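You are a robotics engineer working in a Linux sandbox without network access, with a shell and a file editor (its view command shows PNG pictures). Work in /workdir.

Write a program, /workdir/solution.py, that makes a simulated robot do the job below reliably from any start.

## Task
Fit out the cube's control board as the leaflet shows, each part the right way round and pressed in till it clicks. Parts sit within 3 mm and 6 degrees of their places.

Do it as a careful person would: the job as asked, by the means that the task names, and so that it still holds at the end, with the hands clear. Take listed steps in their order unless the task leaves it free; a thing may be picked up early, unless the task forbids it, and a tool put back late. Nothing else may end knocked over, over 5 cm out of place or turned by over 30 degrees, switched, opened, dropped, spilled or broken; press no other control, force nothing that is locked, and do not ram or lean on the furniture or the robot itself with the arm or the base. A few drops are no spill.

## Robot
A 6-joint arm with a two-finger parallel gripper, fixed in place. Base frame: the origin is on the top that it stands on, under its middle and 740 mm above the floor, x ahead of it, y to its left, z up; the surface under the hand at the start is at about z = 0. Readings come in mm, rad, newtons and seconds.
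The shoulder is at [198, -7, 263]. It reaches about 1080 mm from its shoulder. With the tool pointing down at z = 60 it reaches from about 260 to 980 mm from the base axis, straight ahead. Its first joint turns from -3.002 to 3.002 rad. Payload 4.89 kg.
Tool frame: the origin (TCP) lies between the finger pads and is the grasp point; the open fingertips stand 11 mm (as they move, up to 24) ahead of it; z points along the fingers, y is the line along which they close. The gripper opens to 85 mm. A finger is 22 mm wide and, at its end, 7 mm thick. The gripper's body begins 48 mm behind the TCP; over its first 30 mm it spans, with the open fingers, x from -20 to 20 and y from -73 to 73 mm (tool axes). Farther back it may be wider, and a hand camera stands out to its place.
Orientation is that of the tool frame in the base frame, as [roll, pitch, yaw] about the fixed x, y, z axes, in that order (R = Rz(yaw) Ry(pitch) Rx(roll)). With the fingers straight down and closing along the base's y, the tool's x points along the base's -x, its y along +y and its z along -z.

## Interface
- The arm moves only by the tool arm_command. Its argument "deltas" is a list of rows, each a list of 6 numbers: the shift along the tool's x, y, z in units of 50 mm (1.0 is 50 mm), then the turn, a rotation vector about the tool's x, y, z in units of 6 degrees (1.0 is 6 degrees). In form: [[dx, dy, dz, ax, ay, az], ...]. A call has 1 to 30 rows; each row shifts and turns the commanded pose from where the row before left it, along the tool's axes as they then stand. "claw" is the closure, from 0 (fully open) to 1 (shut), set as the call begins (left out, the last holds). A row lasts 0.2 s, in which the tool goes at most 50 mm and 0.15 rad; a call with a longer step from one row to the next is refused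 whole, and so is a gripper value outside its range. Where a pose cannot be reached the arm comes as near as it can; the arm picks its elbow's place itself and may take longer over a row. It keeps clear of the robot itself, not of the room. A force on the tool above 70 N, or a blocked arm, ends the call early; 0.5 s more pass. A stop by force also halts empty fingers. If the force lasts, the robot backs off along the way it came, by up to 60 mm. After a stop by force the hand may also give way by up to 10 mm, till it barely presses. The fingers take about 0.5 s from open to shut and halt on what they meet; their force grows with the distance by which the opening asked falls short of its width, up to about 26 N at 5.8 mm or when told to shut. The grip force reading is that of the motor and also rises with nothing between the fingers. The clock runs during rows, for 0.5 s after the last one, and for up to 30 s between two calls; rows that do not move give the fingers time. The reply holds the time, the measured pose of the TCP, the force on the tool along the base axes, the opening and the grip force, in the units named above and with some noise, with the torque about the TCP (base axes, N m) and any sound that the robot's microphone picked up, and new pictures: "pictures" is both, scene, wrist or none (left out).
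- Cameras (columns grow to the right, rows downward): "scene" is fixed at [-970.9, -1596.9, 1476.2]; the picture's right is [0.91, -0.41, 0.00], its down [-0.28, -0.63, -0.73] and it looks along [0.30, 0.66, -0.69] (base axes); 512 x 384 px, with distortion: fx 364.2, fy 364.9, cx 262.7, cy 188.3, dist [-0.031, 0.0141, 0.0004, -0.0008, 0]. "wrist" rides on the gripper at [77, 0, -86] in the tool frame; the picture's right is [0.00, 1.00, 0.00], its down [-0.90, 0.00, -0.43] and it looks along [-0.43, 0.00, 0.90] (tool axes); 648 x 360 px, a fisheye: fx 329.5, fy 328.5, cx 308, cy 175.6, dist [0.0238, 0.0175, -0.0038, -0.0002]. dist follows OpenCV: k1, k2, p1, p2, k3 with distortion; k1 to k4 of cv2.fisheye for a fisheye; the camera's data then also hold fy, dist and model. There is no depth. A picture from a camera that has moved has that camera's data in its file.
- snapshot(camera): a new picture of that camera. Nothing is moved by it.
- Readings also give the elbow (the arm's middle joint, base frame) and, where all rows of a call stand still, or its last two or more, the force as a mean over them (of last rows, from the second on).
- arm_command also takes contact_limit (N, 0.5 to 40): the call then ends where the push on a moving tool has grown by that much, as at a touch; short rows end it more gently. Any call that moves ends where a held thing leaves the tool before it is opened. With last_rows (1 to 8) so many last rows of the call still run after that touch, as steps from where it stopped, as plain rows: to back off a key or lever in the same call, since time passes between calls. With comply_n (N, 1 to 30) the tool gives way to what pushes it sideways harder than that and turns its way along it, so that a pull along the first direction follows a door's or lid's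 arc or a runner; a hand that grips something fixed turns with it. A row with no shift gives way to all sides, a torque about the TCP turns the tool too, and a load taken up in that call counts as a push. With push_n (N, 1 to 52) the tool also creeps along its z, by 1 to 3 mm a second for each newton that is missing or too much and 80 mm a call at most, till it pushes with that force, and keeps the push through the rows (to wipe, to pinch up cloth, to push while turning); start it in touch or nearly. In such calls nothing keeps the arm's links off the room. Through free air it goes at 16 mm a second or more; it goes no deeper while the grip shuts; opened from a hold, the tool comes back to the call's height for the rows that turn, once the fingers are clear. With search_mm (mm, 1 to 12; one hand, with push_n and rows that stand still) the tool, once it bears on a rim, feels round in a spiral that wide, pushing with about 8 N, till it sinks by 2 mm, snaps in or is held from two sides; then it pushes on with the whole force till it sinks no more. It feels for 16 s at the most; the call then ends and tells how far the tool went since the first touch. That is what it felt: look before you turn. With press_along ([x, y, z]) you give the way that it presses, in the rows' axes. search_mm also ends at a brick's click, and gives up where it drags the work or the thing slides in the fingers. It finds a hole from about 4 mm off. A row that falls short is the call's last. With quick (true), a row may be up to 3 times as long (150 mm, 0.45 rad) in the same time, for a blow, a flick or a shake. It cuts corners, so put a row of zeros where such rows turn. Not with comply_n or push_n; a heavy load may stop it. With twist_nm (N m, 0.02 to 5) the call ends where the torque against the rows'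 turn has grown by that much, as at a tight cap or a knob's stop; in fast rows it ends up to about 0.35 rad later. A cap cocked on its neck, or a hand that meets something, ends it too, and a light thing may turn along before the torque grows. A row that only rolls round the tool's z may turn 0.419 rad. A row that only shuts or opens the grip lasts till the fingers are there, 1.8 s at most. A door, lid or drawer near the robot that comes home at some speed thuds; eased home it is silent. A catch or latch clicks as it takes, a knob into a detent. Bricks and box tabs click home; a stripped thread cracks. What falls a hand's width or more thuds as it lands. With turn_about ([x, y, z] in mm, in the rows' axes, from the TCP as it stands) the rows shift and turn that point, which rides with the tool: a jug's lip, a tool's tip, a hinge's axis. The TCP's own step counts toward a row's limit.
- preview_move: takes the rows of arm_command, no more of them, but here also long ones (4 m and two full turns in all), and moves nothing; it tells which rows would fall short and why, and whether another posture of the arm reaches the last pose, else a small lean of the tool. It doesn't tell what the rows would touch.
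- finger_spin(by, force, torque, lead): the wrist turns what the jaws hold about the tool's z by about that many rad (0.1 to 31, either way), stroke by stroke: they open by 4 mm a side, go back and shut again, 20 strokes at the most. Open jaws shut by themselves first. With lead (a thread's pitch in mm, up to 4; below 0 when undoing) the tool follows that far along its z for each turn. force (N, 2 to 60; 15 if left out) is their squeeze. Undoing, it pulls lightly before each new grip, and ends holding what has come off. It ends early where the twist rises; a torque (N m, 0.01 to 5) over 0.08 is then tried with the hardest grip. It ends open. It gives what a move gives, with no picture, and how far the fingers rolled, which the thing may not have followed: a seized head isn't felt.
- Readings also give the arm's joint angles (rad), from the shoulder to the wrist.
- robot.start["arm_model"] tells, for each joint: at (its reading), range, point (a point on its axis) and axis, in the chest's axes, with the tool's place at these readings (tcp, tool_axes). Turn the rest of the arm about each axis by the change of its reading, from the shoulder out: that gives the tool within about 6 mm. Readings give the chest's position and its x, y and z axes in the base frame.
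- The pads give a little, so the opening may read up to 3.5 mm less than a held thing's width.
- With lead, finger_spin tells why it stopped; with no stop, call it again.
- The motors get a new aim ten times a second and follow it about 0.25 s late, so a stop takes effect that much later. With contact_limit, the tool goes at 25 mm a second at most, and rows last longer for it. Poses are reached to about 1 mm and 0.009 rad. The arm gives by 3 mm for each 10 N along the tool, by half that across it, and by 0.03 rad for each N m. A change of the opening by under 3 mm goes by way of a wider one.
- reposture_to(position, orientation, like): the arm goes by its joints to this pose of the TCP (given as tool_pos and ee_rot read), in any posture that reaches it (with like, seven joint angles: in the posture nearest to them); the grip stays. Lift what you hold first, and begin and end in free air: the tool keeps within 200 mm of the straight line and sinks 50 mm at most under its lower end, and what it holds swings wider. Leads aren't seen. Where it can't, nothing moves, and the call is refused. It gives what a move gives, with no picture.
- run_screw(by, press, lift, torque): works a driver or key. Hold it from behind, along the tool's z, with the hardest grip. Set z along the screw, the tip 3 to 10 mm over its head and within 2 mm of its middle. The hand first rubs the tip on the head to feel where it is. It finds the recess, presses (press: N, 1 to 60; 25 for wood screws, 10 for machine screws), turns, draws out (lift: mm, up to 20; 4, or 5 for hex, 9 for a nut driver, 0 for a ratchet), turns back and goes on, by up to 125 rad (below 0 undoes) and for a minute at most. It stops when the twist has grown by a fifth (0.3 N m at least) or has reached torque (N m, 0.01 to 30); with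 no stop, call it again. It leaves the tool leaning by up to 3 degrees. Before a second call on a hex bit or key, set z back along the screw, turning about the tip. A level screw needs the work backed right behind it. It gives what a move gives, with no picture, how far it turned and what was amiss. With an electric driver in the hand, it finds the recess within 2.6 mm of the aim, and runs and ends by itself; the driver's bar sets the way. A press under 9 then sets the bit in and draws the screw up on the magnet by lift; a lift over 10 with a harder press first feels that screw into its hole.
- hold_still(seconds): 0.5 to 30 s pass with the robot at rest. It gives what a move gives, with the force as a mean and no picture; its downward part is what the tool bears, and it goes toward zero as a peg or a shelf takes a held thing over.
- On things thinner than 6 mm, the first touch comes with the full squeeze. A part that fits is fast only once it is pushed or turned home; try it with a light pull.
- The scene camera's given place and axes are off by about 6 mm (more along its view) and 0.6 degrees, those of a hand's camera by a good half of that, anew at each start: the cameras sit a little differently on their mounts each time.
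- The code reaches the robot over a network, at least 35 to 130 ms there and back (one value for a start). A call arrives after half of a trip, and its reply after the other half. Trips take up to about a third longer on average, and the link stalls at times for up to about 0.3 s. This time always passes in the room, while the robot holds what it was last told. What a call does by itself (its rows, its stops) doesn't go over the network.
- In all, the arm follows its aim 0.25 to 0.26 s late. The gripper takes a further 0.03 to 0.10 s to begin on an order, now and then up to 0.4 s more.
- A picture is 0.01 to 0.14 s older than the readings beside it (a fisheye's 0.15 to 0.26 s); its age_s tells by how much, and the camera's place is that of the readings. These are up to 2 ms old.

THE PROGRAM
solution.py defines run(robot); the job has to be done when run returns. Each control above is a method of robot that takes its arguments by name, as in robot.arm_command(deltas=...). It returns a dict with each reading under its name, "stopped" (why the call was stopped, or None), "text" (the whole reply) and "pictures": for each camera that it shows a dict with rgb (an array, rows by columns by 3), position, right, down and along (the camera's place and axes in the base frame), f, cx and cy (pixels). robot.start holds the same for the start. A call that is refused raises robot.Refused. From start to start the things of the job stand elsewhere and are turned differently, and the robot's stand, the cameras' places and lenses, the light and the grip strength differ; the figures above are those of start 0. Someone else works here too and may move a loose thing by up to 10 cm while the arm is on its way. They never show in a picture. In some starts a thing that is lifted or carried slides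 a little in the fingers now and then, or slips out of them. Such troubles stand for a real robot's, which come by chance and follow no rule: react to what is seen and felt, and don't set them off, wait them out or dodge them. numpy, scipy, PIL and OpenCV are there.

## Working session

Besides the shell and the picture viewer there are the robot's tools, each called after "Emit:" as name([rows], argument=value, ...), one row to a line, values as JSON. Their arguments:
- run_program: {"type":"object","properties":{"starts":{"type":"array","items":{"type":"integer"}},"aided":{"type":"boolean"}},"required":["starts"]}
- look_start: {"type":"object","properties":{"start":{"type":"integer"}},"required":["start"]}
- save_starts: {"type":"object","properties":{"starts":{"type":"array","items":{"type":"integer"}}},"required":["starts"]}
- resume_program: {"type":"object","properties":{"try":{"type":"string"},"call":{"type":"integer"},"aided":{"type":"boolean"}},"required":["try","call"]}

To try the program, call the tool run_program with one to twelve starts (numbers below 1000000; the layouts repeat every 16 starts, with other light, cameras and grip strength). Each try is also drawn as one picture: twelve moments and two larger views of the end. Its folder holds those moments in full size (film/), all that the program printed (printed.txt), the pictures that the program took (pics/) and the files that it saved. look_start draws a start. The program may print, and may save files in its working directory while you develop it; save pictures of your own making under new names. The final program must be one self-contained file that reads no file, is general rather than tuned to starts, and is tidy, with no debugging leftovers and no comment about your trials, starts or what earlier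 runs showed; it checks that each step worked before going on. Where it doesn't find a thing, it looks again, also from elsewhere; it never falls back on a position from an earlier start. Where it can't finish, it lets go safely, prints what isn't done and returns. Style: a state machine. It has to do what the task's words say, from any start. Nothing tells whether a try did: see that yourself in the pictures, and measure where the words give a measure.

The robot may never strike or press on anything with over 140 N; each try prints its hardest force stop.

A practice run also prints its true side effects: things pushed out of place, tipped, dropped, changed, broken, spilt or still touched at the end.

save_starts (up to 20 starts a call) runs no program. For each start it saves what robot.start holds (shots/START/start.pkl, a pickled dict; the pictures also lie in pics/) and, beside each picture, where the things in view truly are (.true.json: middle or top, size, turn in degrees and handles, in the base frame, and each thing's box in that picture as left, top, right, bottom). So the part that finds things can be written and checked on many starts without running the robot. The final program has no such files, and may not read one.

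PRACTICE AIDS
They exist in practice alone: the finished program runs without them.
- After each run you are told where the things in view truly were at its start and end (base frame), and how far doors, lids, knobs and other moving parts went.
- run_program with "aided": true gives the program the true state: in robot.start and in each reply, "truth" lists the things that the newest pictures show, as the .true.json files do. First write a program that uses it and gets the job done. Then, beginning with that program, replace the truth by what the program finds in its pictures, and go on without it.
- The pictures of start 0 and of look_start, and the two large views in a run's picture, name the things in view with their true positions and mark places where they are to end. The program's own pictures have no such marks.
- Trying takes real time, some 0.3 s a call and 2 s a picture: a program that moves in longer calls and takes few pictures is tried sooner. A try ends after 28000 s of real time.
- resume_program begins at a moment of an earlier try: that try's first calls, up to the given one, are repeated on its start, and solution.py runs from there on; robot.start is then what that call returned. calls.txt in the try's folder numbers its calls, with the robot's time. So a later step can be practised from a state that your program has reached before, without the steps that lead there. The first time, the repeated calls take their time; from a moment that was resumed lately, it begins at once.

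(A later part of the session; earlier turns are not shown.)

```bash
cd /workdir; wc -l src/*.py; cat build.sh; cat dev/hook.py
```

```text
   136 src/10_geometry.py
   118 src/20_things.py
    44 src/25_colours.py
   131 src/30_body.py
   209 src/40_camera.py
   521 src/50_finding.py
   191 src/60_room.py
   253 src/70_grasps.py
    65 src/80_arm.py
   477 src/90_job.py
  2145 total
#!/bin/sh
# build.sh [dev-file]: dev/sol.py is the plain program; solution.py gets the dev hooks appended if given
cd /workdir; cat src/*.py > dev/sol.py; cat src/*.py $1 > solution.py; python -m py_compile solution.py


# ---- dev hooks
import pickle, time, traceback
LOG = []
def dprint(*a):
    open('dev.txt', 'a').write(' '.join(map(str, a)) + '\n')
def pz(T): return np.r_[T[:3, 3], np.degrees(Rotation.from_matrix(T[:3, :3]).as_rotvec())].round(1).tolist()
class Spy:
    def __init__(s, r): s.r = r; s.start = r.start; s.Refused = r.Refused; s.keep(r.start, {})
    def keep(s, o, k):
        if 't' not in o: return o
        LOG.append(dict(o, args=k, pictures={c: {a: b for a, b in p.items() if a != 'rgb'} | {'png': cv2.imencode('.png', p['rgb'])[1]} for c, p in o['pictures'].items()}))
        dprint('   ', len(LOG) - 1, o['t'], len(k.get('deltas', [])), 'L%g' % k['contact_limit'] if 'contact_limit' in k else '', o['tool_pos'], o.get('mean force', o['ft_force']), 'w', o['grip_width'], 'PIC' if o['pictures'] else '', (o['stopped'] or '')[:17 if 'as was asked' in (o['stopped'] or '') else 150], o.get('heard', ''), [v for a, v in o.items() if a.startswith('out of') or 'search_mm' in k and isinstance(v, str) and a not in ('text', 'heard', 'stopped') and 'joints' not in a] or '')
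        return o
    def __getattr__(s, n): return lambda **k: s.keep(getattr(s.r, n)(**k), k)
STATES = []
STRESS = []; STRESS_BOARDS = [(480, 300), (330, -394)]; DROPPED = set(); real_carry = Job.carry
def carry(self):
    if not STRESS or self.place in DROPPED: return real_carry(self)
    DROPPED.add(self.place); d = self.plan.drop; way = turned('z', self.random.uniform(0, 360))[:3, 0]; off = way * self.random.uniform(35, 75) + 4 * UP
    self.approach(d._replace(tool=shifted(*off) @ d.tool), look=False)
    self.arm.shift(-way * 40, step=20, opening=self.arm.opening + 14); self.arm.shift(UP * 15); self.arm.move([], opening=0)
    raise Setback('STRESS drop')
Job.carry = carry
def spy_state(name):
    f = getattr(Job, name)
    @functools.wraps(f)
    def g(self):
        sc = self.scene
        if LOG[-1]['t'] > TMAX or time.process_time() > TMAX / 2: raise SystemError('time')
        dprint('==', name, self.place and (PLACES.index(self.place), self.place.kind.name), 'call', len(LOG) - 1, 'cpu', round(time.process_time()))
        STATES.append(dict(name=name, call=len(LOG) - 1, lens=self.arm.lens.copy(), table=sc.table, board=sc.board, holder=sc.holder, leaflet=sc.leaflet, held=self.held, joints=self.arm.joints,
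                           loose=[(KINDS.index(p.kind), p.pose, p.doubt, p.quality, p.area) for p in sc.loose], filled=[PLACES.index(p) for p in sc.filled],
                           place=self.place and PLACES.index(self.place), part=self.part and (KINDS.index(self.part.kind), self.part.pose), pi=sc.loose.index(self.part) if self.part in sc.loose else None))
        try: r = f(self)
        except Setback as e: dprint('SETBACK', name, e); raise
        if name == 'make_plan' and self.plan is NO_PLAN: dprint('plan NONE')
        elif name == 'make_plan':
            p = self.plan; dprint('plan', 'direct' if self.to_socket else 'STAGE', round(p.cost, 1), 'flip', p.pick.flip, 'lean', lean_of(p.pick.tool).round(), lean_of(p.drop.tool).round(), 'w', p.grasp.width, 'h', p.grasp.height, 'open', p.pick.opening, p.drop.opening, 'way', len(p.pick.way), len(p.drop.way))
        if name == 'calibrate': dprint('lens', self.arm.lens.round(2), 'board', pz(sc.board), 'leaflet', pz(sc.leaflet), 'holder', sc.holder is not None and pz(sc.holder), 'n', len(sc.loose), 'missing', [k.name for k in KINDS if sc.missing(k)])
        return r
    setattr(Job, name, g)
for n in 'orient survey calibrate choose search look make_plan pick lever lift carry insert release set_down nudge press recover inspect finish'.split(): spy_state(n)
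def spy_fn(name, fmt):
    f = globals()[name]
    def g(*a, **k):
        r = f(*a, **k); dprint('  ', name, None if r is None else fmt(r, *a)); return r
    globals()[name] = g
spy_fn('locate_part', lambda r, sc, part, P: (r.middle.round(1).tolist(), round(yaw_of(r.pose), 1), 'tilt', round(180 - lean_of(r.pose)), 'q', round(float(r.quality), 2), len(P)))
spy_fn('track_board', lambda r, sc, p, b, *a: pz(inverse(b) @ r))
spy_fn('slide_in_hand', lambda r, *a: r)
spy_fn('plan_nudge', lambda r, *a: r[1])
spy_fn('stands_in_socket', lambda r, *a: r)
ONLY = None; RESUME = None; TMAX = 2200; MOST_SETBACKS = 8; T0 = time.time(); real_print = print
def print(*a): dprint('PRINT', *a)
def run(robot):
    np.set_printoptions(legacy='1.25', suppress=True, linewidth=200)
    job = Job(Spy(robot))
    STRESS.extend(1 for t in robot.start.get('truth', []) if t['name'] == 'control board' and any(length(np.subtract(t['centre'][:2], b)) < 5 for b in STRESS_BOARDS))
    if STRESS: globals().update(TMAX=3000)
    if ONLY:
        for i, p in enumerate(PLACES):
            if i not in ONLY: job.setbacks[p] = 99
    if RESUME:
        t = pickle.loads(RESUME); sc = job.scene; sc.table, sc.board, sc.holder, sc.leaflet = [t[k] for k in ('table', 'board', 'holder', 'leaflet')]
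        sc.loose = [Part(KINDS[k], *r) for k, *r in t['loose']]; sc.filled = {PLACES[i] for i in t['filled']}; job.arm.lens[:] = t['lens']; job.arm.clicks = len(sc.filled)
        globals().update(find_table=lambda data: sc.table, TMAX=TMAX + LOG[-1]['t']); job.setbacks['x'] = 0; job.orient(); job.arm.move([], look=True); job.unseen *= .1; job.orient = job.choose
    try: job.run()
    except Exception: real_print(traceback.format_exc()[-400:])
    real_print('open', [i for i, p in enumerate(PLACES) if p not in job.scene.filled], 'real', round(time.time() - T0), 'calls', len(LOG), 't', LOG[-1]['t'], 'cpu', round(time.process_time()))
    pickle.dump(LOG, open('log.pkl', 'wb')); pickle.dump(STATES, open('states.pkl', 'wb'))
```

```bash
cd /workdir; cat src/90_job.py
```

```text
# ----------------------------------------------------------------------------- the state machine

STIFFNESS = 2.7  # N for each mm that the arm gives
MOST_SETBACKS = 16  # for one place


class Job:
    """Each state is a method that does one step, checks it and returns the next state."""

    def __init__(self, robot):
        self.arm, self.scene = Arm(robot), Scene()
        self.random = np.random.default_rng(0)
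        self.overviews, self.close_ups, self.trail, self.leads = [], [], [], []
        self.setbacks, self.tight = Counter(), TIGHT
        self.cells = self.unseen = self.place = self.part = self.plan = self.held = None
        self.to_socket, self.inspections, self.doubted = False, 0, []

    def run(self):
        state = self.orient
        while state:
            try:
                state = state()
            except (Setback, self.arm.robot.Refused) as setback:
                print(f'{state.__name__}: {setback}')
                self.setbacks[self.place] += 1
                state = self.recover if self.setbacks[self.place] < MOST_SETBACKS + 5 else self.finish

    # ---- moves that several states use

    def room(self):
        return Room(self.scene, self.arm.joints, self.part, self.tight)

    def hand(self, opening=None):
        """The outline of the hand, at its widest on the way to this opening, and of what it holds."""
        outline = hand_outline(min(round(max(self.arm.opening, opening or 0)), 85))
        return outline if self.held is None else np.vstack([outline, apply(self.held, self.part.kind.points)])

    def view(self, tools, costs):
        """Takes a picture from the best of these poses."""
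        opening = 85 if self.held is None else None
        route = self.room().route_to_best(tools, costs, self.hand(opening))
        if route is None:
            raise Setback('there is no free way to a place to look from')
        self.arm.move(route, opening=opening, look=True)
        return self.arm.picture

    def view_of(self, point, radius, distance, earlier=()):
        return self.view(*self.room().close_views(point, radius, distance, earlier))

    def approach(self, access, opening=None, look=True):
        """Goes through free air to where an access begins."""
        route = self.room().route(joints_for(shifted(*access.way[0]) @ access.tool, access.flip), self.hand(opening), self.held is not None)
        if route is None:
            raise Setback('there is no free way')
        self.arm.move(route, opening=opening, look=look)
        if self.arm.joints[4] * access.flip < 0:
            raise Setback('the wrist is bent the wrong way')

    def descend(self, access, tool, height):
        """Follows an access, ready to stop at a touch, till this high above the tool pose."""
        for shift in [*access.way[1:-2], height * UP]:
            self.trail.append(self.arm.tool)
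            if self.arm.move([shifted(*shift) @ tool], step=5, limit=6):
                raise Setback('the hand met something on its way down')

    def withdraw(self, look=False):
        """Goes straight up, and back into free air the way that the hand came."""
        trail, self.trail = self.trail[::-1], []
        rise = (trail[0] - self.arm.tool)[2, 3] if trail else CLEAR_HEIGHT - apply(self.arm.tool, self.hand())[:, 2].min()
        if trail or look or rise > 3:
            self.arm.move([shifted(z=max(rise, 0)) @ self.arm.tool] + trail, step=20, look=look)

    def lose_part(self, point):
        """Forgets where the part was, and marks the table round the point where it was last as worth a look."""
        self.scene.loose = [part for part in self.scene.loose if part is not self.part]
        self.held, self.leads, self.close_ups = None, [point * (1, 1, 0) + 15 * UP] * 3, []
        self.unseen = np.maximum(self.unseen, 4 * np.exp(-(length(self.cells[:, :2] - point[:2]) / 150) ** 2))

    def leave_part(self):
        """Notes the part as lying loose about where the hand has left it."""
        self.part.doubt, self.part.area, self.close_ups = 3, np.inf, []
        self.scene.loose = [part for part in self.scene.loose if part is not self.part] + [self.part]

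    def again(self, state, cost=.5):
        """The state, unless the place has had too many tries."""
        self.setbacks[self.place] += cost
        return state if self.setbacks[self.place] < MOST_SETBACKS else self.choose

    def overview(self):
        """Takes a picture of as much of the unseen table as can be had; None if there is nothing left to see."""
        def share_seen(picture):
            return scene.in_sight(picture, self.cells) * np.clip((680 - length(self.cells - picture.eye)) / 200, 0, .9)

        scene, arm, tools = self.scene, self.arm, []
        for cell in self.random.choice(self.cells, 1200, p=self.unseen / self.unseen.sum()):
            slant = twisted((0, 0, 0), (*self.random.normal(0, .35, 2), 0)) @ turned('z', self.random.uniform(0, 360))
            tools.append(shifted(*cell) @ slant @ POINTING_DOWN @ turned('y', 18) @ shifted(*-CAMERA[:3, 3]))
            tools[-1][:3, 3] += self.random.uniform(250, 520) * slant[:3, 2]
        room, tools = self.room(), np.array(tools)
        free = np.min([room.pose_costs(tools, flip, 85, -8) for flip in FLIPS], 0) < 4
        tools = tools[free & (apply_each(tools, hand_outline(85))[..., 2].min(1) > room.floor)][:120]
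        gains = np.array([self.unseen @ share_seen(Picture(arm.picture.data, arm.lens, tool, posture_for(tool), 85)) for tool in tools])
        if gains.max(initial=0) < 1.5:
            return None
        picture = self.view(tools, 15 * (1 - gains / gains.max()))
        self.unseen *= 1 - share_seen(picture)
        return picture

    def take_in(self, picture, lost=None):
        recheck_parts(self.scene, picture, self.part)
        spot_parts(self.scene, picture, lost)

    def follow_board(self):
        """Brings the board's pose up to date from the latest picture or, if it has been moved, from a wider view."""
        def in_hand():
            return self.part if self.held is None else Part(self.part.kind, self.arm.tool @ self.held)

        scene, views = self.scene, []
        board = track_board(scene, self.arm.picture, scene.board, in_hand())
        while board is None and len(views) < 3:
            views.append(self.view_of(scene.board[:3, 3], 100, 260, views))
            board = track_board(scene, views[-1], find_board(views[-1])[0], in_hand(), rough=True)
        if board is None:
            raise Setback('the board is not to be seen')
        before, scene.board = scene.board, board
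        if length((board - before)[:3, 3]) > 4:
            scene.loose = [part for part in scene.loose if part is self.part or not scene.on_board(part.middle, 5)]

    # ---- the states

    def orient(self):
        """Finds the table, and with it the wall, in the fixed camera's picture."""
        robot, scene = self.arm.robot, self.scene
        reply = robot.snapshot(camera='scene') if self.setbacks else robot.start
        scene.table = find_table(reply['pictures']['scene'])
        if scene.table is None:
            raise Setback('the table is not to be seen')
        cells = square(scene.table[:3, 3], 720, 20, 8).reshape(-1, 3)
        self.cells = cells[scene.on_table(cells, 20) & (STAND.gaps(cells) > 40)]
        self.unseen = np.where(scene.on_table(self.cells, 90), 1, .3)
        return self.survey

    def survey(self):
        """Looks over the table from high up till the board and the leaflet are known."""
        scene, picture = self.scene, self.overview()
        if picture is None or len(self.overviews) > 20:
            self.unseen[:] = 1
            raise Setback('the board or the leaflet is not to be seen')
        self.overviews.append((picture, *find_board(picture)))
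        pictures, boards, scores = zip(*self.overviews)
        if self.unseen.mean() > .16 and len(pictures) < 6 or max(scores) < .5:
            return self.survey
        scene.board, scene.leaflet = boards[np.argmax(scores)], find_leaflet(scene, pictures)
        return self.survey if scene.leaflet is None else self.calibrate

    def calibrate(self):
        """Looks at the board from four sides to learn how the camera sits, then takes stock of the table."""
        scene, pictures = self.scene, []
        for x, y in ((-50, 10), (50, -10), (-50, -10), (50, 10)):
            pictures.append(self.view_of(apply(scene.board, (x, y, BOARD_TOP)), 60, 185, pictures))
        board = calibrate_lens(scene, pictures)
        if board is None:
            scene.board = find_board(pictures[-1])[0]
            raise Setback('the views of the board do not agree')
        overviews = [picture for picture, _, _ in self.overviews]
        scene.board, leaflet, holder = board, find_leaflet(scene, overviews + pictures), find_holder(scene, overviews)
        if leaflet is not None:
            scene.leaflet = leaflet
        if holder is not None:
            pictures.append(self.view_of(holder[:3, 3], 50, 250))
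            scene.holder = fit_holder(holder, pictures[-1])
        for picture in overviews + pictures:
            self.take_in(picture)
        return self.choose

    def choose(self):
        """Takes the next place of the leaflet's order, and a part for it."""
        def drawback(part):
            return (30 * self.setbacks[part] + 200 * max(.45 - part.quality, 0)
                    - scene.room_round(part) - 90 * scene.on_board(part.middle))

        scene, self.part = self.scene, None
        self.place = next((place for place in PLACES if place not in scene.filled and self.setbacks[place] < MOST_SETBACKS), None)
        if self.place is None:
            return self.inspect
        parts = [part for part in scene.loose if part.kind is self.place.kind]
        if self.leads or not parts:
            return self.search
        self.part, self.close_ups = min(parts, key=drawback), []
        return self.look

    def search(self):
        """Looks for a part of the wanted kind: first where one was lost, then wherever the table is least known."""
        kind, known = self.place.kind, list(self.scene.loose)
        if self.leads:
            lead = self.leads.pop()
            picture = self.view_of(lead, 50, 240, self.close_ups)
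            self.close_ups.append(picture)
            if self.scene.on_board(lead, 20):
                self.follow_board()
        else:
            picture = self.overview()
        if picture is None or self.unseen.mean() < .01 and not self.leads:
            self.unseen[:], self.leads = 1, [apply(self.scene.board, (x, 0, BOARD_TOP)) for x in (-70, 70, -70, 70)]
            self.scene.false_leads.clear()
            self.setbacks[self.place] += 3
        if picture is None:
            raise Setback(f'no {kind.name} is to be seen')
        self.take_in(picture, kind)
        if any(part.kind is kind and all(length(part.middle - other.middle) > 8 for other in known) for part in self.scene.loose):
            self.leads = []
        return self.choose

    def look(self):
        """Sees from close by how the part lies; from three sides, unless it lies free on the table and all went well so far."""
        scene, part = self.scene, self.part
        self.close_ups.append(self.view_of(part.middle, part.kind.shape.radius, 175, self.close_ups))
        if scene.on_board(part.middle, 20):
            self.follow_board()
        wanted = 3 if not self.locate() else 2 if self.setbacks[part] else 1
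        if len(self.close_ups) < wanted:
            return self.look
        place = scene.socket_holding(part)
        if place and not part.jammed:
            self.place = place
            scene.loose.remove(part)
            return self.press
        return self.make_plan

    def locate(self):
        """Fits the part to its close-ups and tells whether it lies free; one that isn't there is forgotten."""
        scene, part, self.close_ups = self.scene, self.part, self.close_ups[-4:]
        found, picture = locate_part(scene, part, self.close_ups), self.close_ups[-1]
        if found.quality > min(.05 * len(self.close_ups), .15) - .02:
            part.pose, part.doubt, part.quality, part.area = found.pose, found.doubt, found.quality, found.area
        elif part.quality < .3:
            scene.loose.remove(part)
            scene.false_leads.append(part.middle)
        else:
            self.lose_part(part.middle)
        self.take_in(picture)
        if part not in scene.loose:
            raise Setback(f'the {part.kind.name} is not where it was seen')
        return scene.lies_free(found, part)

    def make_plan(self):
        self.plan, self.to_socket = plan_transfer(self.room(), self.part, self.place)
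        return self.nudge if self.plan is NO_PLAN or self.setbacks[self.part] % 4 == 3 else self.pick

    def nudge(self):
        """Pushes a part that can't be grasped to where the fingers have room."""
        arm, part = self.arm, self.part
        access, push = plan_nudge(self.room(), part, self.random)
        if access is NO_ACCESS:
            self.setbacks[self.place] += 2
            raise Setback(f'the {part.kind.name} cannot be reached where it lies')
        self.setbacks[part] = 0
        self.approach(access, 0, look=False)
        self.descend(access, access.tool, 0)
        arm.move([shifted(*push) @ access.tool], step=2, limit=2.5)
        part.pose = shifted(*(arm.tool - access.tool)[:2, 3] * .8) @ part.pose
        self.leave_part()
        arm.move([access.tool], step=8)
        self.withdraw()
        return self.again(self.look, 1)

    def pick(self):
        arm, part, grasp, access = self.arm, self.part, self.plan.grasp, self.plan.pick
        self.approach(access, access.opening)
        planned = part.pose
        if not still_there(self.scene, part, arm.picture, 4):
            self.close_ups = []
            return self.again(self.look)
        self.close_ups.append(arm.picture)
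        self.locate()
        if not same_pose(part.kind, part.pose, planned, 2, 5):
            return self.again(self.make_plan)
        tool = part.pose @ inverse(planned) @ access.tool
        self.descend(access, tool, 4)
        if grasp.height or apply(part.pose, part.kind.points)[:, 2].min() > 1:
            arm.move([tool], step=1.2, limit=3)
        else:
            arm.move([shifted(z=-2) @ tool], step=.6, limit=2)
            arm.shift(UP * (max(arm.force[2], 0) / STIFFNESS + .4))
        if abs(arm.tool - tool)[2, 3] > 2:
            raise Setback('the fingers did not get down beside the part')
        arm.move([], opening=0)
        if not -3.5 < arm.opening - grasp.width < 1.8:
            raise Setback('the fingers did not close on the part')
        self.scene.loose.remove(part)
        self.held, part.jammed, arm.latched = between_pads(part.kind, inverse(arm.tool) @ part.pose), False, False
        return self.lever if part.wedged else self.lift

    def lever(self):
        """Tips a part slowly out of the pocket that it is wedged in, while the table keeps the holder level."""
        tipped = self.plan.drop.tool @ self.held
        self.arm.move([part_way(self.part.pose, tipped, share) @ inverse(self.held) for share in np.linspace(0, 1, 140)], limit=20)
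        self.part.pose, self.to_socket = self.arm.tool @ self.held, True
        self.trail = [shifted(*shift) @ self.arm.tool for shift in self.plan.drop.way[:-1]]
        return self.lift

    def lift(self):
        """Lifts the part, and feels that it came along and that the holder didn't."""
        arm, part, trail = self.arm, self.part, self.trail
        self.withdraw()
        self.check_hold()
        levered, part.wedged = part.wedged, self.scene.beside(self.scene.holder, HOLDER, part.middle) < 0 and arm.weigh() > .7
        if not part.wedged:
            return self.carry if self.to_socket and not levered else self.set_down
        self.trail = trail
        arm.move(trail + [part.pose @ inverse(self.held)], step=3, limit=12)
        self.let_go(self.plan.pick.opening)
        self.leave_part()
        self.withdraw()
        return self.again(self.look, 1)

    def check_hold(self):
        if self.arm.opening < self.plan.grasp.width - 3.5:
            raise Setback('the part has left the fingers')

    def grasp_now(self):
        return self.plan.grasp._replace(tool=inverse(self.held))

    def carry(self):
        """Brings the part over its socket, and sees whether the board and the part are still where they were."""
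        scene, kind, steady = self.scene, self.part.kind, False
        for _ in range(4):
            planned = scene.seated_pose(self.place)
            self.approach(self.plan.drop)
            self.check_hold()
            picture, slide = self.arm.picture, slide_in_hand(kind, self.held, self.arm.picture)
            self.held = self.held @ shifted(z=-slide)
            if slide > 5:
                raise Setback('the part has slid too far in the fingers')
            if not steady:
                self.follow_board()
            steady = same_pose(kind, planned, scene.seated_pose(self.place), 4, 3)
            if steady and picture is self.arm.picture:
                return self.insert
            self.plan = self.plan._replace(drop=socket_site(self.room(), self.place).access(self.plan.grasp, self.plan.drop.flip))
            if self.plan.drop is NO_ACCESS:
                break
        raise Setback('the socket cannot be reached with the part held like this')

    def insert(self):
        """Feels for the socket's mouth with light strokes, each where it is likeliest to be, and pushes the part in."""
        arm, kind, access = self.arm, self.part.kind, self.plan.drop
        rim = shifted(z=kind.travel) @ self.scene.seated_pose(self.place)
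        at_rim = min((rim @ turn @ inverse(self.held) for turn in kind.turns), key=lambda tool: angle_between(tool, access.tool))
        self.descend(access, at_rim, 4)
        offsets, force = square((0, 0), 2.5, .25, 0).reshape(-1, 3), 12 if kind.stiff else 8
        belief, fits = (1 + length(offsets) ** 2) ** -2, np.exp(-(cdist(offsets, offsets) / .7) ** 2)
        for stroke in range(8):
            aim = shifted(*offsets[(fits @ belief).argmax()]) @ at_rim
            arm.move([shifted(z=1.5) @ aim, shifted(z=1 - kind.travel - force / STIFFNESS) @ aim], step=1, limit=force)
            depth = (at_rim - arm.tool)[2, 3]
            if arm.latched or depth > max(3.5 - .6 * stroke, 1.7):
                return self.release
            belief *= 1 - .9 * np.exp(-(length((offsets - (arm.tool - at_rim)[:3, 3])[:, :2]) / .7) ** 2)
            arm.shift(UP * (max(depth, 0) + 1.5 + arm.force[2] / STIFFNESS))
        raise Setback(f'the {kind.name} does not enter its socket')

    def let_go(self, opening):
        """Takes the load off the fingers and opens them."""
        arm = self.arm
        if arm.force[2] > 4:
            arm.shift(UP * (arm.force[2] - 2.5) / STIFFNESS)
        self.part.pose, self.held = arm.tool @ self.held, None
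        arm.move([], opening=opening)

    def release(self):
        self.let_go(self.plan.drop.opening)
        self.withdraw(look=not self.arm.latched)
        if not self.arm.latched and not stands_in_socket(self.scene, self.place, self.arm.picture):
            raise Setback(f'the {self.part.kind.name} does not stand in its socket')
        return self.tick_off if self.arm.latched else self.press

    def set_down(self):
        """Lays the part on the table, where it can be grasped anew."""
        arm, part, access = self.arm, self.part, self.plan.drop
        if self.to_socket:
            access = plan_set_down(self.room(), part.kind, self.grasp_now())
        if access is NO_ACCESS:
            raise Setback('there is no spot to lay the part on')
        self.to_socket = True
        self.approach(access, look=False)
        self.descend(access, access.tool, 8)
        arm.move([shifted(z=-5) @ access.tool], step=.6, limit=2)
        self.let_go(access.opening)
        self.leave_part()
        self.withdraw()
        return self.again(self.look)

    def press(self):
        """Feels that the part is in its socket, and presses it home with the shut fingertips, no harder than it takes."""
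        arm, kind, access = self.arm, self.place.kind, plan_press(self.room(), self.place)
        if access is NO_ACCESS:
            raise Setback('there is no room to press the part home')
        self.approach(access, 0, look=False)
        self.part.jammed, arm.latched = True, False
        self.descend(access, access.tool, kind.travel + 1)
        for force in (4, 36, 40, 40) if kind.stiff else (3, 12, 20, 30):
            arm.move([shifted(z=-force / STIFFNESS - 2) @ access.tool], step=1.2, limit=force)
            height = (arm.tool - access.tool)[2, 3]
            if arm.latched or not -2.5 < height < kind.travel - .5:
                break
        self.withdraw()
        if not arm.latched and not -2.5 < height < .7:
            raise Setback(f'the {kind.name} does not click home')
        return self.tick_off

    def tick_off(self):
        self.scene.filled.add(self.place)
        print(f'The {self.place.kind.name} is in.')
        return self.choose

    def recover(self):
        """Gets the hand empty and into free air, and keeps track of the part."""
        arm, scene = self.arm, self.scene
        self.setbacks[self.part] += self.part is not None
        if arm.fell_short:
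            self.tight = min(self.tight + 4, ROOMY)
        if self.held is not None:
            arm.move([])
            if arm.latched:
                return self.release
            if arm.opening < 3:
                self.lose_part((arm.tool @ self.held)[:3, 3])
        elif arm.shut and arm.opening > 3:
            arm.move([], opening=arm.opening + 6)
        elif self.part and self.part not in scene.loose and not self.leads:
            self.leave_part()
        self.withdraw()
        if self.held is not None:
            return self.set_down
        if scene.table is None:
            return self.orient
        return self.survey if scene.leaflet is None else self.choose if arm.lens.any() else self.calibrate

    def inspect(self):
        """Looks over the board once more; a part that may have come loose is pressed again."""
        scene, pictures = self.scene, []
        self.inspections += 1
        if self.inspections == 1:
            for x in (-60, 60, -60, 60):
                pictures.append(self.view_of(apply(scene.board, (x, 0, BOARD_TOP)), 70, 230, pictures))
                self.follow_board()
            for place in scene.filled:
                corners = apply(scene.seated_pose(place), place.kind.shape.corners)
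                verdicts = [stands_in_socket(scene, place, picture) for picture in pictures if picture.shows(corners).all()]
                if verdicts and not any(verdicts) or self.arm.clicks < len(scene.filled):
                    self.doubted.append(place)
        if not self.doubted:
            return self.finish
        self.place = self.doubted.pop()
        self.part = Part(self.place.kind, scene.seated_pose(self.place))
        scene.filled.remove(self.place)
        return self.press

    def finish(self):
        """Lets go of whatever is still held, lifts the hand clear and tells what isn't done."""
        arm = self.arm
        try:
            if self.held is not None:
                arm.shift(-UP * (apply(arm.tool, self.hand())[:, 2].min() + 3), step=3, limit=3)
                self.let_go(arm.opening + 8)
            self.withdraw()
        except (Setback, arm.robot.Refused) as setback:
            print(f'finish: {setback}')
        left = [place.kind.name for place in PLACES if place not in self.scene.filled]
        print('Not fitted: ' + ', '.join(left) if left else 'The board is fitted out.')


def run(robot):
    Job(robot).run()
```

```bash
cd /workdir; cat src/10_geometry.py src/20_things.py src/80_arm.py
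```

```text
"""Fits out the cube's control board in the order of the leaflet.

A state machine (class Job, at the end) surveys the table with the wrist camera, calibrates that
camera on the board, and then takes each part through look, pick, carry, insert, press and check.
Lengths are in mm. A pose is a 4 x 4 matrix in the base frame unless its name says otherwise.
"""
import functools
import heapq
import itertools
from collections import Counter, namedtuple
from dataclasses import dataclass

import cv2
import numpy as np
from scipy.optimize import least_squares
from scipy.spatial import ConvexHull
from scipy.spatial.distance import cdist
from scipy.spatial.transform import Rotation

F32 = np.float32
UP = np.array([0., 0., 1.])


# ------------------------------------------------------------------------------------ geometry

def shifted(x=0., y=0., z=0.):
    pose = np.eye(4)
    pose[:3, 3] = x, y, z
    return pose


def turned(axis, degrees):
    i, j = {'x': (1, 2), 'y': (2, 0), 'z': (0, 1)}[axis]
    c, s = np.cos(np.radians(degrees)), np.sin(np.radians(degrees))
    pose = np.eye(4)
    pose[i, i], pose[i, j], pose[j, i], pose[j, j] = c, -s, s, c
    return pose


def flat_pose(x, y, yaw):
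    return shifted(x, y) @ turned('z', yaw)


def twisted(shift, rotation_vector):
    pose = shifted(*shift)
    pose[:3, :3] = cv2.Rodrigues(np.asarray(rotation_vector, float))[0]
    return pose


def part_way(a, b, share):
    change = inverse(a) @ b
    return a @ twisted(share * change[:3, 3], share * Rotation.from_matrix(change[:3, :3]).as_rotvec())


def inverse(pose):
    return np.linalg.inv(pose)


def apply(pose, points):
    return np.asarray(points) @ pose[:3, :3].T + pose[:3, 3]


def apply_each(poses, points):
    return points @ poses[:, :3, :3].swapaxes(1, 2) + poses[:, None, :3, 3]


def length(vectors):
    return np.sqrt(np.square(vectors).sum(-1))


def unit(vector):
    return vector / length(vector)


def yaw_of(pose):
    return np.degrees(np.arctan2(pose[1, 0], pose[0, 0]))


def angle_between(a, b):
    """The turn from one pose to another, in degrees."""
    return np.degrees(np.arccos(np.clip((np.sum(a[:3, :3] * b[:3, :3]) - 1) / 2, -1, 1)))


def lean_of(tools):
    return np.degrees(np.arccos(np.clip(-tools[..., 2, 2], -1, 1)))


def grid(xs, ys, z=0.):
    x, y = np.meshgrid(xs, ys)
    return np.dstack([x, y, np.full(x.shape, z, float)])


def blur(image, sigma):
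    return cv2.GaussianBlur(image, (0, 0), sigma)


POINTING_DOWN = turned('y', 180)
CORNERS = np.array(list(itertools.product((0, 1), repeat=3)))
Solid = namedtuple('Solid', 'paint round low high')


def box(paint, width, depth, bottom, top, x=0., y=0.):
    return Solid(paint, False, (x - width / 2, y - depth / 2, bottom), (x + width / 2, y + depth / 2, top))


def rod(paint, diameter, bottom, top, x=0., y=0.):
    return box(paint, diameter, diameter, bottom, top, x, y)._replace(round=True)


def surface_points(solid, spacing):
    axes = [np.linspace(-1, 1, int(np.ceil((b - a) / spacing)) + 1) for a, b in zip(solid.low, solid.high)]
    points = np.stack(np.meshgrid(*axes), -1).reshape(-1, 3)
    points = points[(abs(points) == 1).any(1)]
    if solid.round:
        points[:, :2] /= np.maximum(length(points[:, :2]), 1)[:, None]
    return solid.low + (points + 1) / 2 * np.subtract(solid.high, solid.low)


class Shape:
    """A thing made of boxes and upright rods, in its own frame."""

    def __init__(self, *solids):
        self.solids = solids
        self.low = np.array([s.low for s in solids], float)
        self.high = np.array([s.high for s in solids], float)
        self.corners = self.low[:, None] + CORNERS * (self.high - self.low)[:, None]
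        self.middle = (self.low.min(0) + self.high.max(0)) / 2
        self.radius = length(self.corners - self.middle).max()
        self.round = np.array([s.round for s in solids])

    def gaps(self, points):
        """The distance of each point from the shape; below 0 inside it."""
        offsets, half = abs(points[..., None, :] - (self.low + self.high) / 2), (self.high - self.low) / 2
        if self.round.any():
            offsets[..., self.round, 0], offsets[..., self.round, 1] = length(offsets[..., self.round, :2]), 0
        return (length(np.maximum(offsets - half, 0)) + np.minimum((offsets - half).max(-1), 0)).min(-1)


# -------------------------------------------------------------------------------- the job's things
# Every part's frame has its origin under its plug and, once the part is seated, the board's axes:
# x to the right and y upward in the leaflet's view from above.

TABLE_SIZE = np.array([1200., 800.])
BOARD_TOP, HOLDER_TOP = 16.6, 10.


def shell(paint, width, depth, x=0., y=0., keyed=False, height=8.):
    """The socket for a plug of this width and depth; a keyed one has a gap in its wall at +y."""
    wall, inner = 1.6, width + .8
    far_wall = [(inner / 2 - 2, side * (inner / 4 + 1)) for side in (-1, 1)] if keyed else [(inner, 0)]
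    return ([box(paint, wall, depth + 4, 0, height, x + side * (inner + wall) / 2, y) for side in (-1, 1)]
            + [box(paint, size, wall, 0, height, x + at, y + depth / 2 + 1.2) for size, at in far_wall]
            + [box(paint, inner, wall, 0, height, x, y - depth / 2 - 1.2), box('black', inner, depth + .8, 0, .1, x, y)])


class Kind:
    """A sort of part. body is the solid that the fingers hold, crown the point that is pressed."""

    def __init__(self, name, body, others, socket, places, crown, seat=0., symmetry=1, top_heavy=False, stiff=False):
        self.name, self.body, self.places, self.seat = name, body, places, seat
        self.top_heavy, self.stiff = top_heavy, stiff
        self.turns = [turned('z', 360 * i / symmetry) for i in range(symmetry)]
        self.shape, self.socket, self.crown = Shape(body, *others), Shape(*socket), np.array(crown, float)
        self.points = np.vstack([surface_points(solid, 6) for solid in self.shape.solids])
        self.travel = self.socket.high[:, 2].max() - seat

    def resting(self, tilt):
        """The pose in which the part, tilted like this, rests on z = 0 with its middle over the origin."""
        x, y, _ = apply(tilt, self.shape.middle)
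        return shifted(-x, -y, -apply(tilt, self.shape.corners)[..., 2].min()) @ tilt

    def rests(self):
        """The ways in which the part can lie: the faces of its hull that have its middle over them."""
        points = self.shape.corners.reshape(-1, 3)
        weight = (self.shape.middle + self.shape.corners[0].mean(0)) / 2
        rests = []
        for *normal, offset in sorted(ConvexHull(points).equations.tolist(), key=lambda plane: -np.dot(plane, (*weight, 1))):
            tilt = turned('x', np.degrees(np.arccos(-normal[2]))) @ turned('z', np.degrees(np.arctan2(-normal[0], 1e-9 - normal[1])))
            face = cv2.convexHull(apply(tilt, points[points @ normal + offset > -.15])[:, :2].astype(F32))
            known = any((rest @ turn)[2, :3] @ normal < -.985 for rest in rests for turn in self.turns)
            if not known and cv2.pointPolygonTest(face, apply(tilt, weight)[:2].tolist(), True) > 1:
                rests.append(self.resting(tilt))
        return rests


def module(name, paint, size, half_pitch, lengths, fittings, places, crown, crosswise=False):
    """A small circuit board on a long and a short header."""
    headers = [(5, n, side * half_pitch, 0) for n, side in zip(lengths, (-1, 1))]
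    if crosswise:
        headers = [(depth, width, 0, -x) for width, depth, x, _ in headers]
    feet = [box('black', width - .4, depth - .4, 0, 9.5, x, y) for width, depth, x, y in headers]
    sockets = [solid for header in headers for solid in shell('black', *header)]
    return Kind(name, box(paint, *size, 9.5, 11.05), feet + fittings, sockets, places, crown, stiff=True)


def capacitor(diameter, top, y):
    return [rod('black', diameter, 11, top - .1, 0, y), rod('steel', diameter, top - .1, top, 0, y)]


def terminal_block(name, paint, poles, places):
    others = [box(paint, 5 * poles - .3, 6.7, 0, 9.4), box(paint, 3, 1.8, 1, 9.4, 0, 4.25)]
    for x in 5 * (np.arange(poles) - (poles - 1) / 2):
        others += [rod('steel', 3.6, 23.9, 23.91, x, -2), box('black', 3.2, .01, 11.8, 16.8, x, -7.9)]
    return Kind(name, box(paint, 5 * poles + 1.9, 13.8, 9.4, 23.9, 0, -1), others,
                shell('white', 5 * poles, 7, keyed=True), places, (0, 0, 24))


def row(y):
    return [(x, y) for x in (-122, -76, -30)]


KINDS = (  # in the order of the leaflet's steps
    module('processor', 'charcoal', (31.6, 58), 11, (48, 36),
           [box('steel', 16, 22, 11, 14.3, 0, 11.8), box('steel', 9, 8, 11, 14.2, 0, -25), box('black', 8, 8, 11, 12.3, 0, -9)],
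           [(72, -14)], (0, 0, 14.3)),
    module('gyro', 'purple', (25.8, 25.7), 8, (18, 10),
           [box('black', 8.2, 8.2, 11, 13.3, 0, -1.9), box('white', 5.6, 2, 11, 11.1, 0, 7.3), box('white', 2.6, 2.6, 11, 11.1, 0, 9.6)],
           [(22, -54)], (0, 0, 13.5)),
    module('regulator', 'green', (27.8, 45.7), 9, (36, 24),
           [box('charcoal', 12.2, 12.2, 11, 18.2), *capacitor(7.6, 22.2, 15), *capacitor(7.6, 22.2, -15)],
           [(22, 12)], (0, 0, 18.2)),
    module('display', 'white', (37.8, 37.9), 13.5, (28, 16),
           [box('charcoal', 35, 23.6, 11, 15, 0, 4.2), box('orange', 12, 9, 11, 11.3, 0, -12)],
           [(119, -48)], (0, 0, 15), crosswise=True),
    module('radio', 'blue', (25.8, 39.8), 8, (26, 16), [box('steel', 11, 17.9, 11, 14.4, 0, -4)], [(121, 46)], (0, 0, 14.4)),
    module('driver', 'red', (27.8, 35.8), 9, (28, 18),
           [box('fins', 12.9, 18.4, 11, 13.2, 0, -5.2), *capacitor(6.2, 20, 11.4)]
           + [box('fins', 1.15, 18.4, 13.2, 25, 2.93 * i, -5.2) for i in range(-2, 3)], row(-8), (0, 0, 25)),
    Kind('fuse', box('yellow', 18.4, 3.9, 8.3, 18.5), [box('yellow', 18.8, 5.3, 18.5, 21), box('steel', 14.5, 1.5, 0, 8.3)],
         shell('white', 14.8, 1.5), row(36), (0, 0, 21), symmetry=2, top_heavy=True),
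    terminal_block('green block', 'lime', 3, row(68)),
    Kind('relay', box('teal', 19.7, 15.5, 9.4, 26), [box('black', 13.8, 10.2, 0, 9.4), box('black', 3, 1.8, 1, 9.4, 0, 6)],
         shell('white', 14.3, 10.5, keyed=True), [(72, 62)], (0, 0, 26)),
    terminal_block('orange block', 'orange', 2, [(22, 68)]),
    Kind('knob', rod('grey', 18.2, .01, 15.8), [rod('black', 6.5, 0, .01)],
         [box('steel', 13.8, 13.8, 0, 6.8), rod('steel', 8.5, 6.8, 9.4), rod('steel', 5, 9.4, 21)],
         row(-58), (0, 0, 16), seat=10.4, symmetry=12),
)
PROCESSOR, GYRO, REGULATOR, DISPLAY, RADIO, DRIVER, FUSE, GREEN_BLOCK, RELAY, ORANGE_BLOCK, KNOB = KINDS


def moved(solid, x, y, z):
    return solid._replace(low=np.add(solid.low, (x, y, z)), high=np.add(solid.high, (x, y, z)))


BOARD = Shape(box('green', 290, 170, 15, BOARD_TOP), box('grey', 304, 184, 0, 5),
              *[moved(solid, *place, BOARD_TOP) for kind in KINDS for place in kind.places for solid in kind.socket.solids])
POCKETS = ([(FUSE, x, -45) for x in (-42, 0, 42)] + [(GREEN_BLOCK, x, 0) for x in (-42, 0, 42)]
           + [(ORANGE_BLOCK, -42, 45), (RELAY, 42, 45)])
HOLDER = Shape(box('tray', 128, 136, 0, HOLDER_TOP),
               *[moved(solid, x, y, 9)._replace(paint='tray') for kind, x, y in POCKETS for solid in kind.socket.solids[:-1]])
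LEAFLET = Shape(box('white', 420, 160, 0, 325, 0, 80))  # the panel and the space under it, from its front edge
LEAFLET_LEAN = turned('x', -35)


# ------------------------------------------------------------------------------ moving the arm

class Setback(Exception):
    """A step didn't have the effect that it should have had."""


class Arm:
    """The robot's controls and its latest readings."""

    def __init__(self, robot):
        self.robot, self.lens, self.shut, self.latched, self.clicks = robot, np.zeros(10), False, False, 0
        self.read(robot.start)

    def read(self, reply):
        self.tool = shifted(*reply['tool_pos'])
        self.tool[:3, :3] = Rotation.from_euler('xyz', reply['ee_rot']).as_matrix()
        readings = np.delete(reply['joint angles'], 2)
        joints = joints_for(self.tool, np.sign(readings[4]))
        self.joints = joints if abs(joints - readings).max() < .1 else readings
        self.opening, self.force = reply['grip_width'], np.array(reply.get('mean force', reply['ft_force']))
        self.stopped, self.fell_short = reply['stopped'], any(key.startswith('out of reach') for key in reply)
        heard = str(reply.get('heard', ''))
        if 'snap' in heard or 'pop' in heard:
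            self.latched = heard.rfind('snap') > heard.rfind('pop')
            self.clicks += heard.count('snap') - heard.count('pop')
        if 'wrist' in reply['pictures']:
            self.picture = Picture(reply['pictures']['wrist'], self.lens, self.tool, self.joints, self.opening)

    def rows_along(self, tools, step):
        rows, here = [], self.tool
        for tool in tools:
            change, here = inverse(here) @ tool, tool
            turn = Rotation.from_matrix(change[:3, :3]).as_rotvec()
            count = int(max(length(change[:3, 3]) / step, length(turn) / .148)) + 1
            for i in range(count):
                shift = Rotation.from_rotvec(-turn * i / count).apply(change[:3, 3])
                rows.append((np.r_[shift / 50, np.degrees(turn) / 6] / count).tolist())
        return rows

    def move(self, tools, step=48., limit=None, opening=None, look=False):
        """Goes through these poses, step mm to a row. With a limit (N) it stops at a touch, and tells whether it did."""
        tools, options = list(tools), {}
        if limit:
            options['contact_limit'] = float(limit)
        if opening is not None:
            options['claw'], self.shut = float(np.clip(1 - opening / 85, 0, 1)), opening == 0
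        while True:
            count = max(n for n in range(min(len(tools), 28) + 1) if len(self.rows_along(tools[:n], step)) <= 28)
            rows, tools = self.rows_along(tools[:max(count, 1)], step)[:28], tools[count:]
            if not tools and (look or not rows):
                rows += [[0.] * 6] * 2
            self.read(self.robot.arm_command(deltas=rows, pictures='wrist' if look and not tools else 'none', **options))
            if self.fell_short or self.stopped and not (limit and 'as much as was asked' in self.stopped):
                raise Setback(self.stopped or 'the arm fell short of a pose')
            if self.stopped or not tools:
                return bool(self.stopped)

    def shift(self, vector, **options):
        return self.move([shifted(*vector) @ self.tool], **options)

    def weigh(self):
        self.read(self.robot.hold_still(seconds=1))
        return -self.force[2]
```

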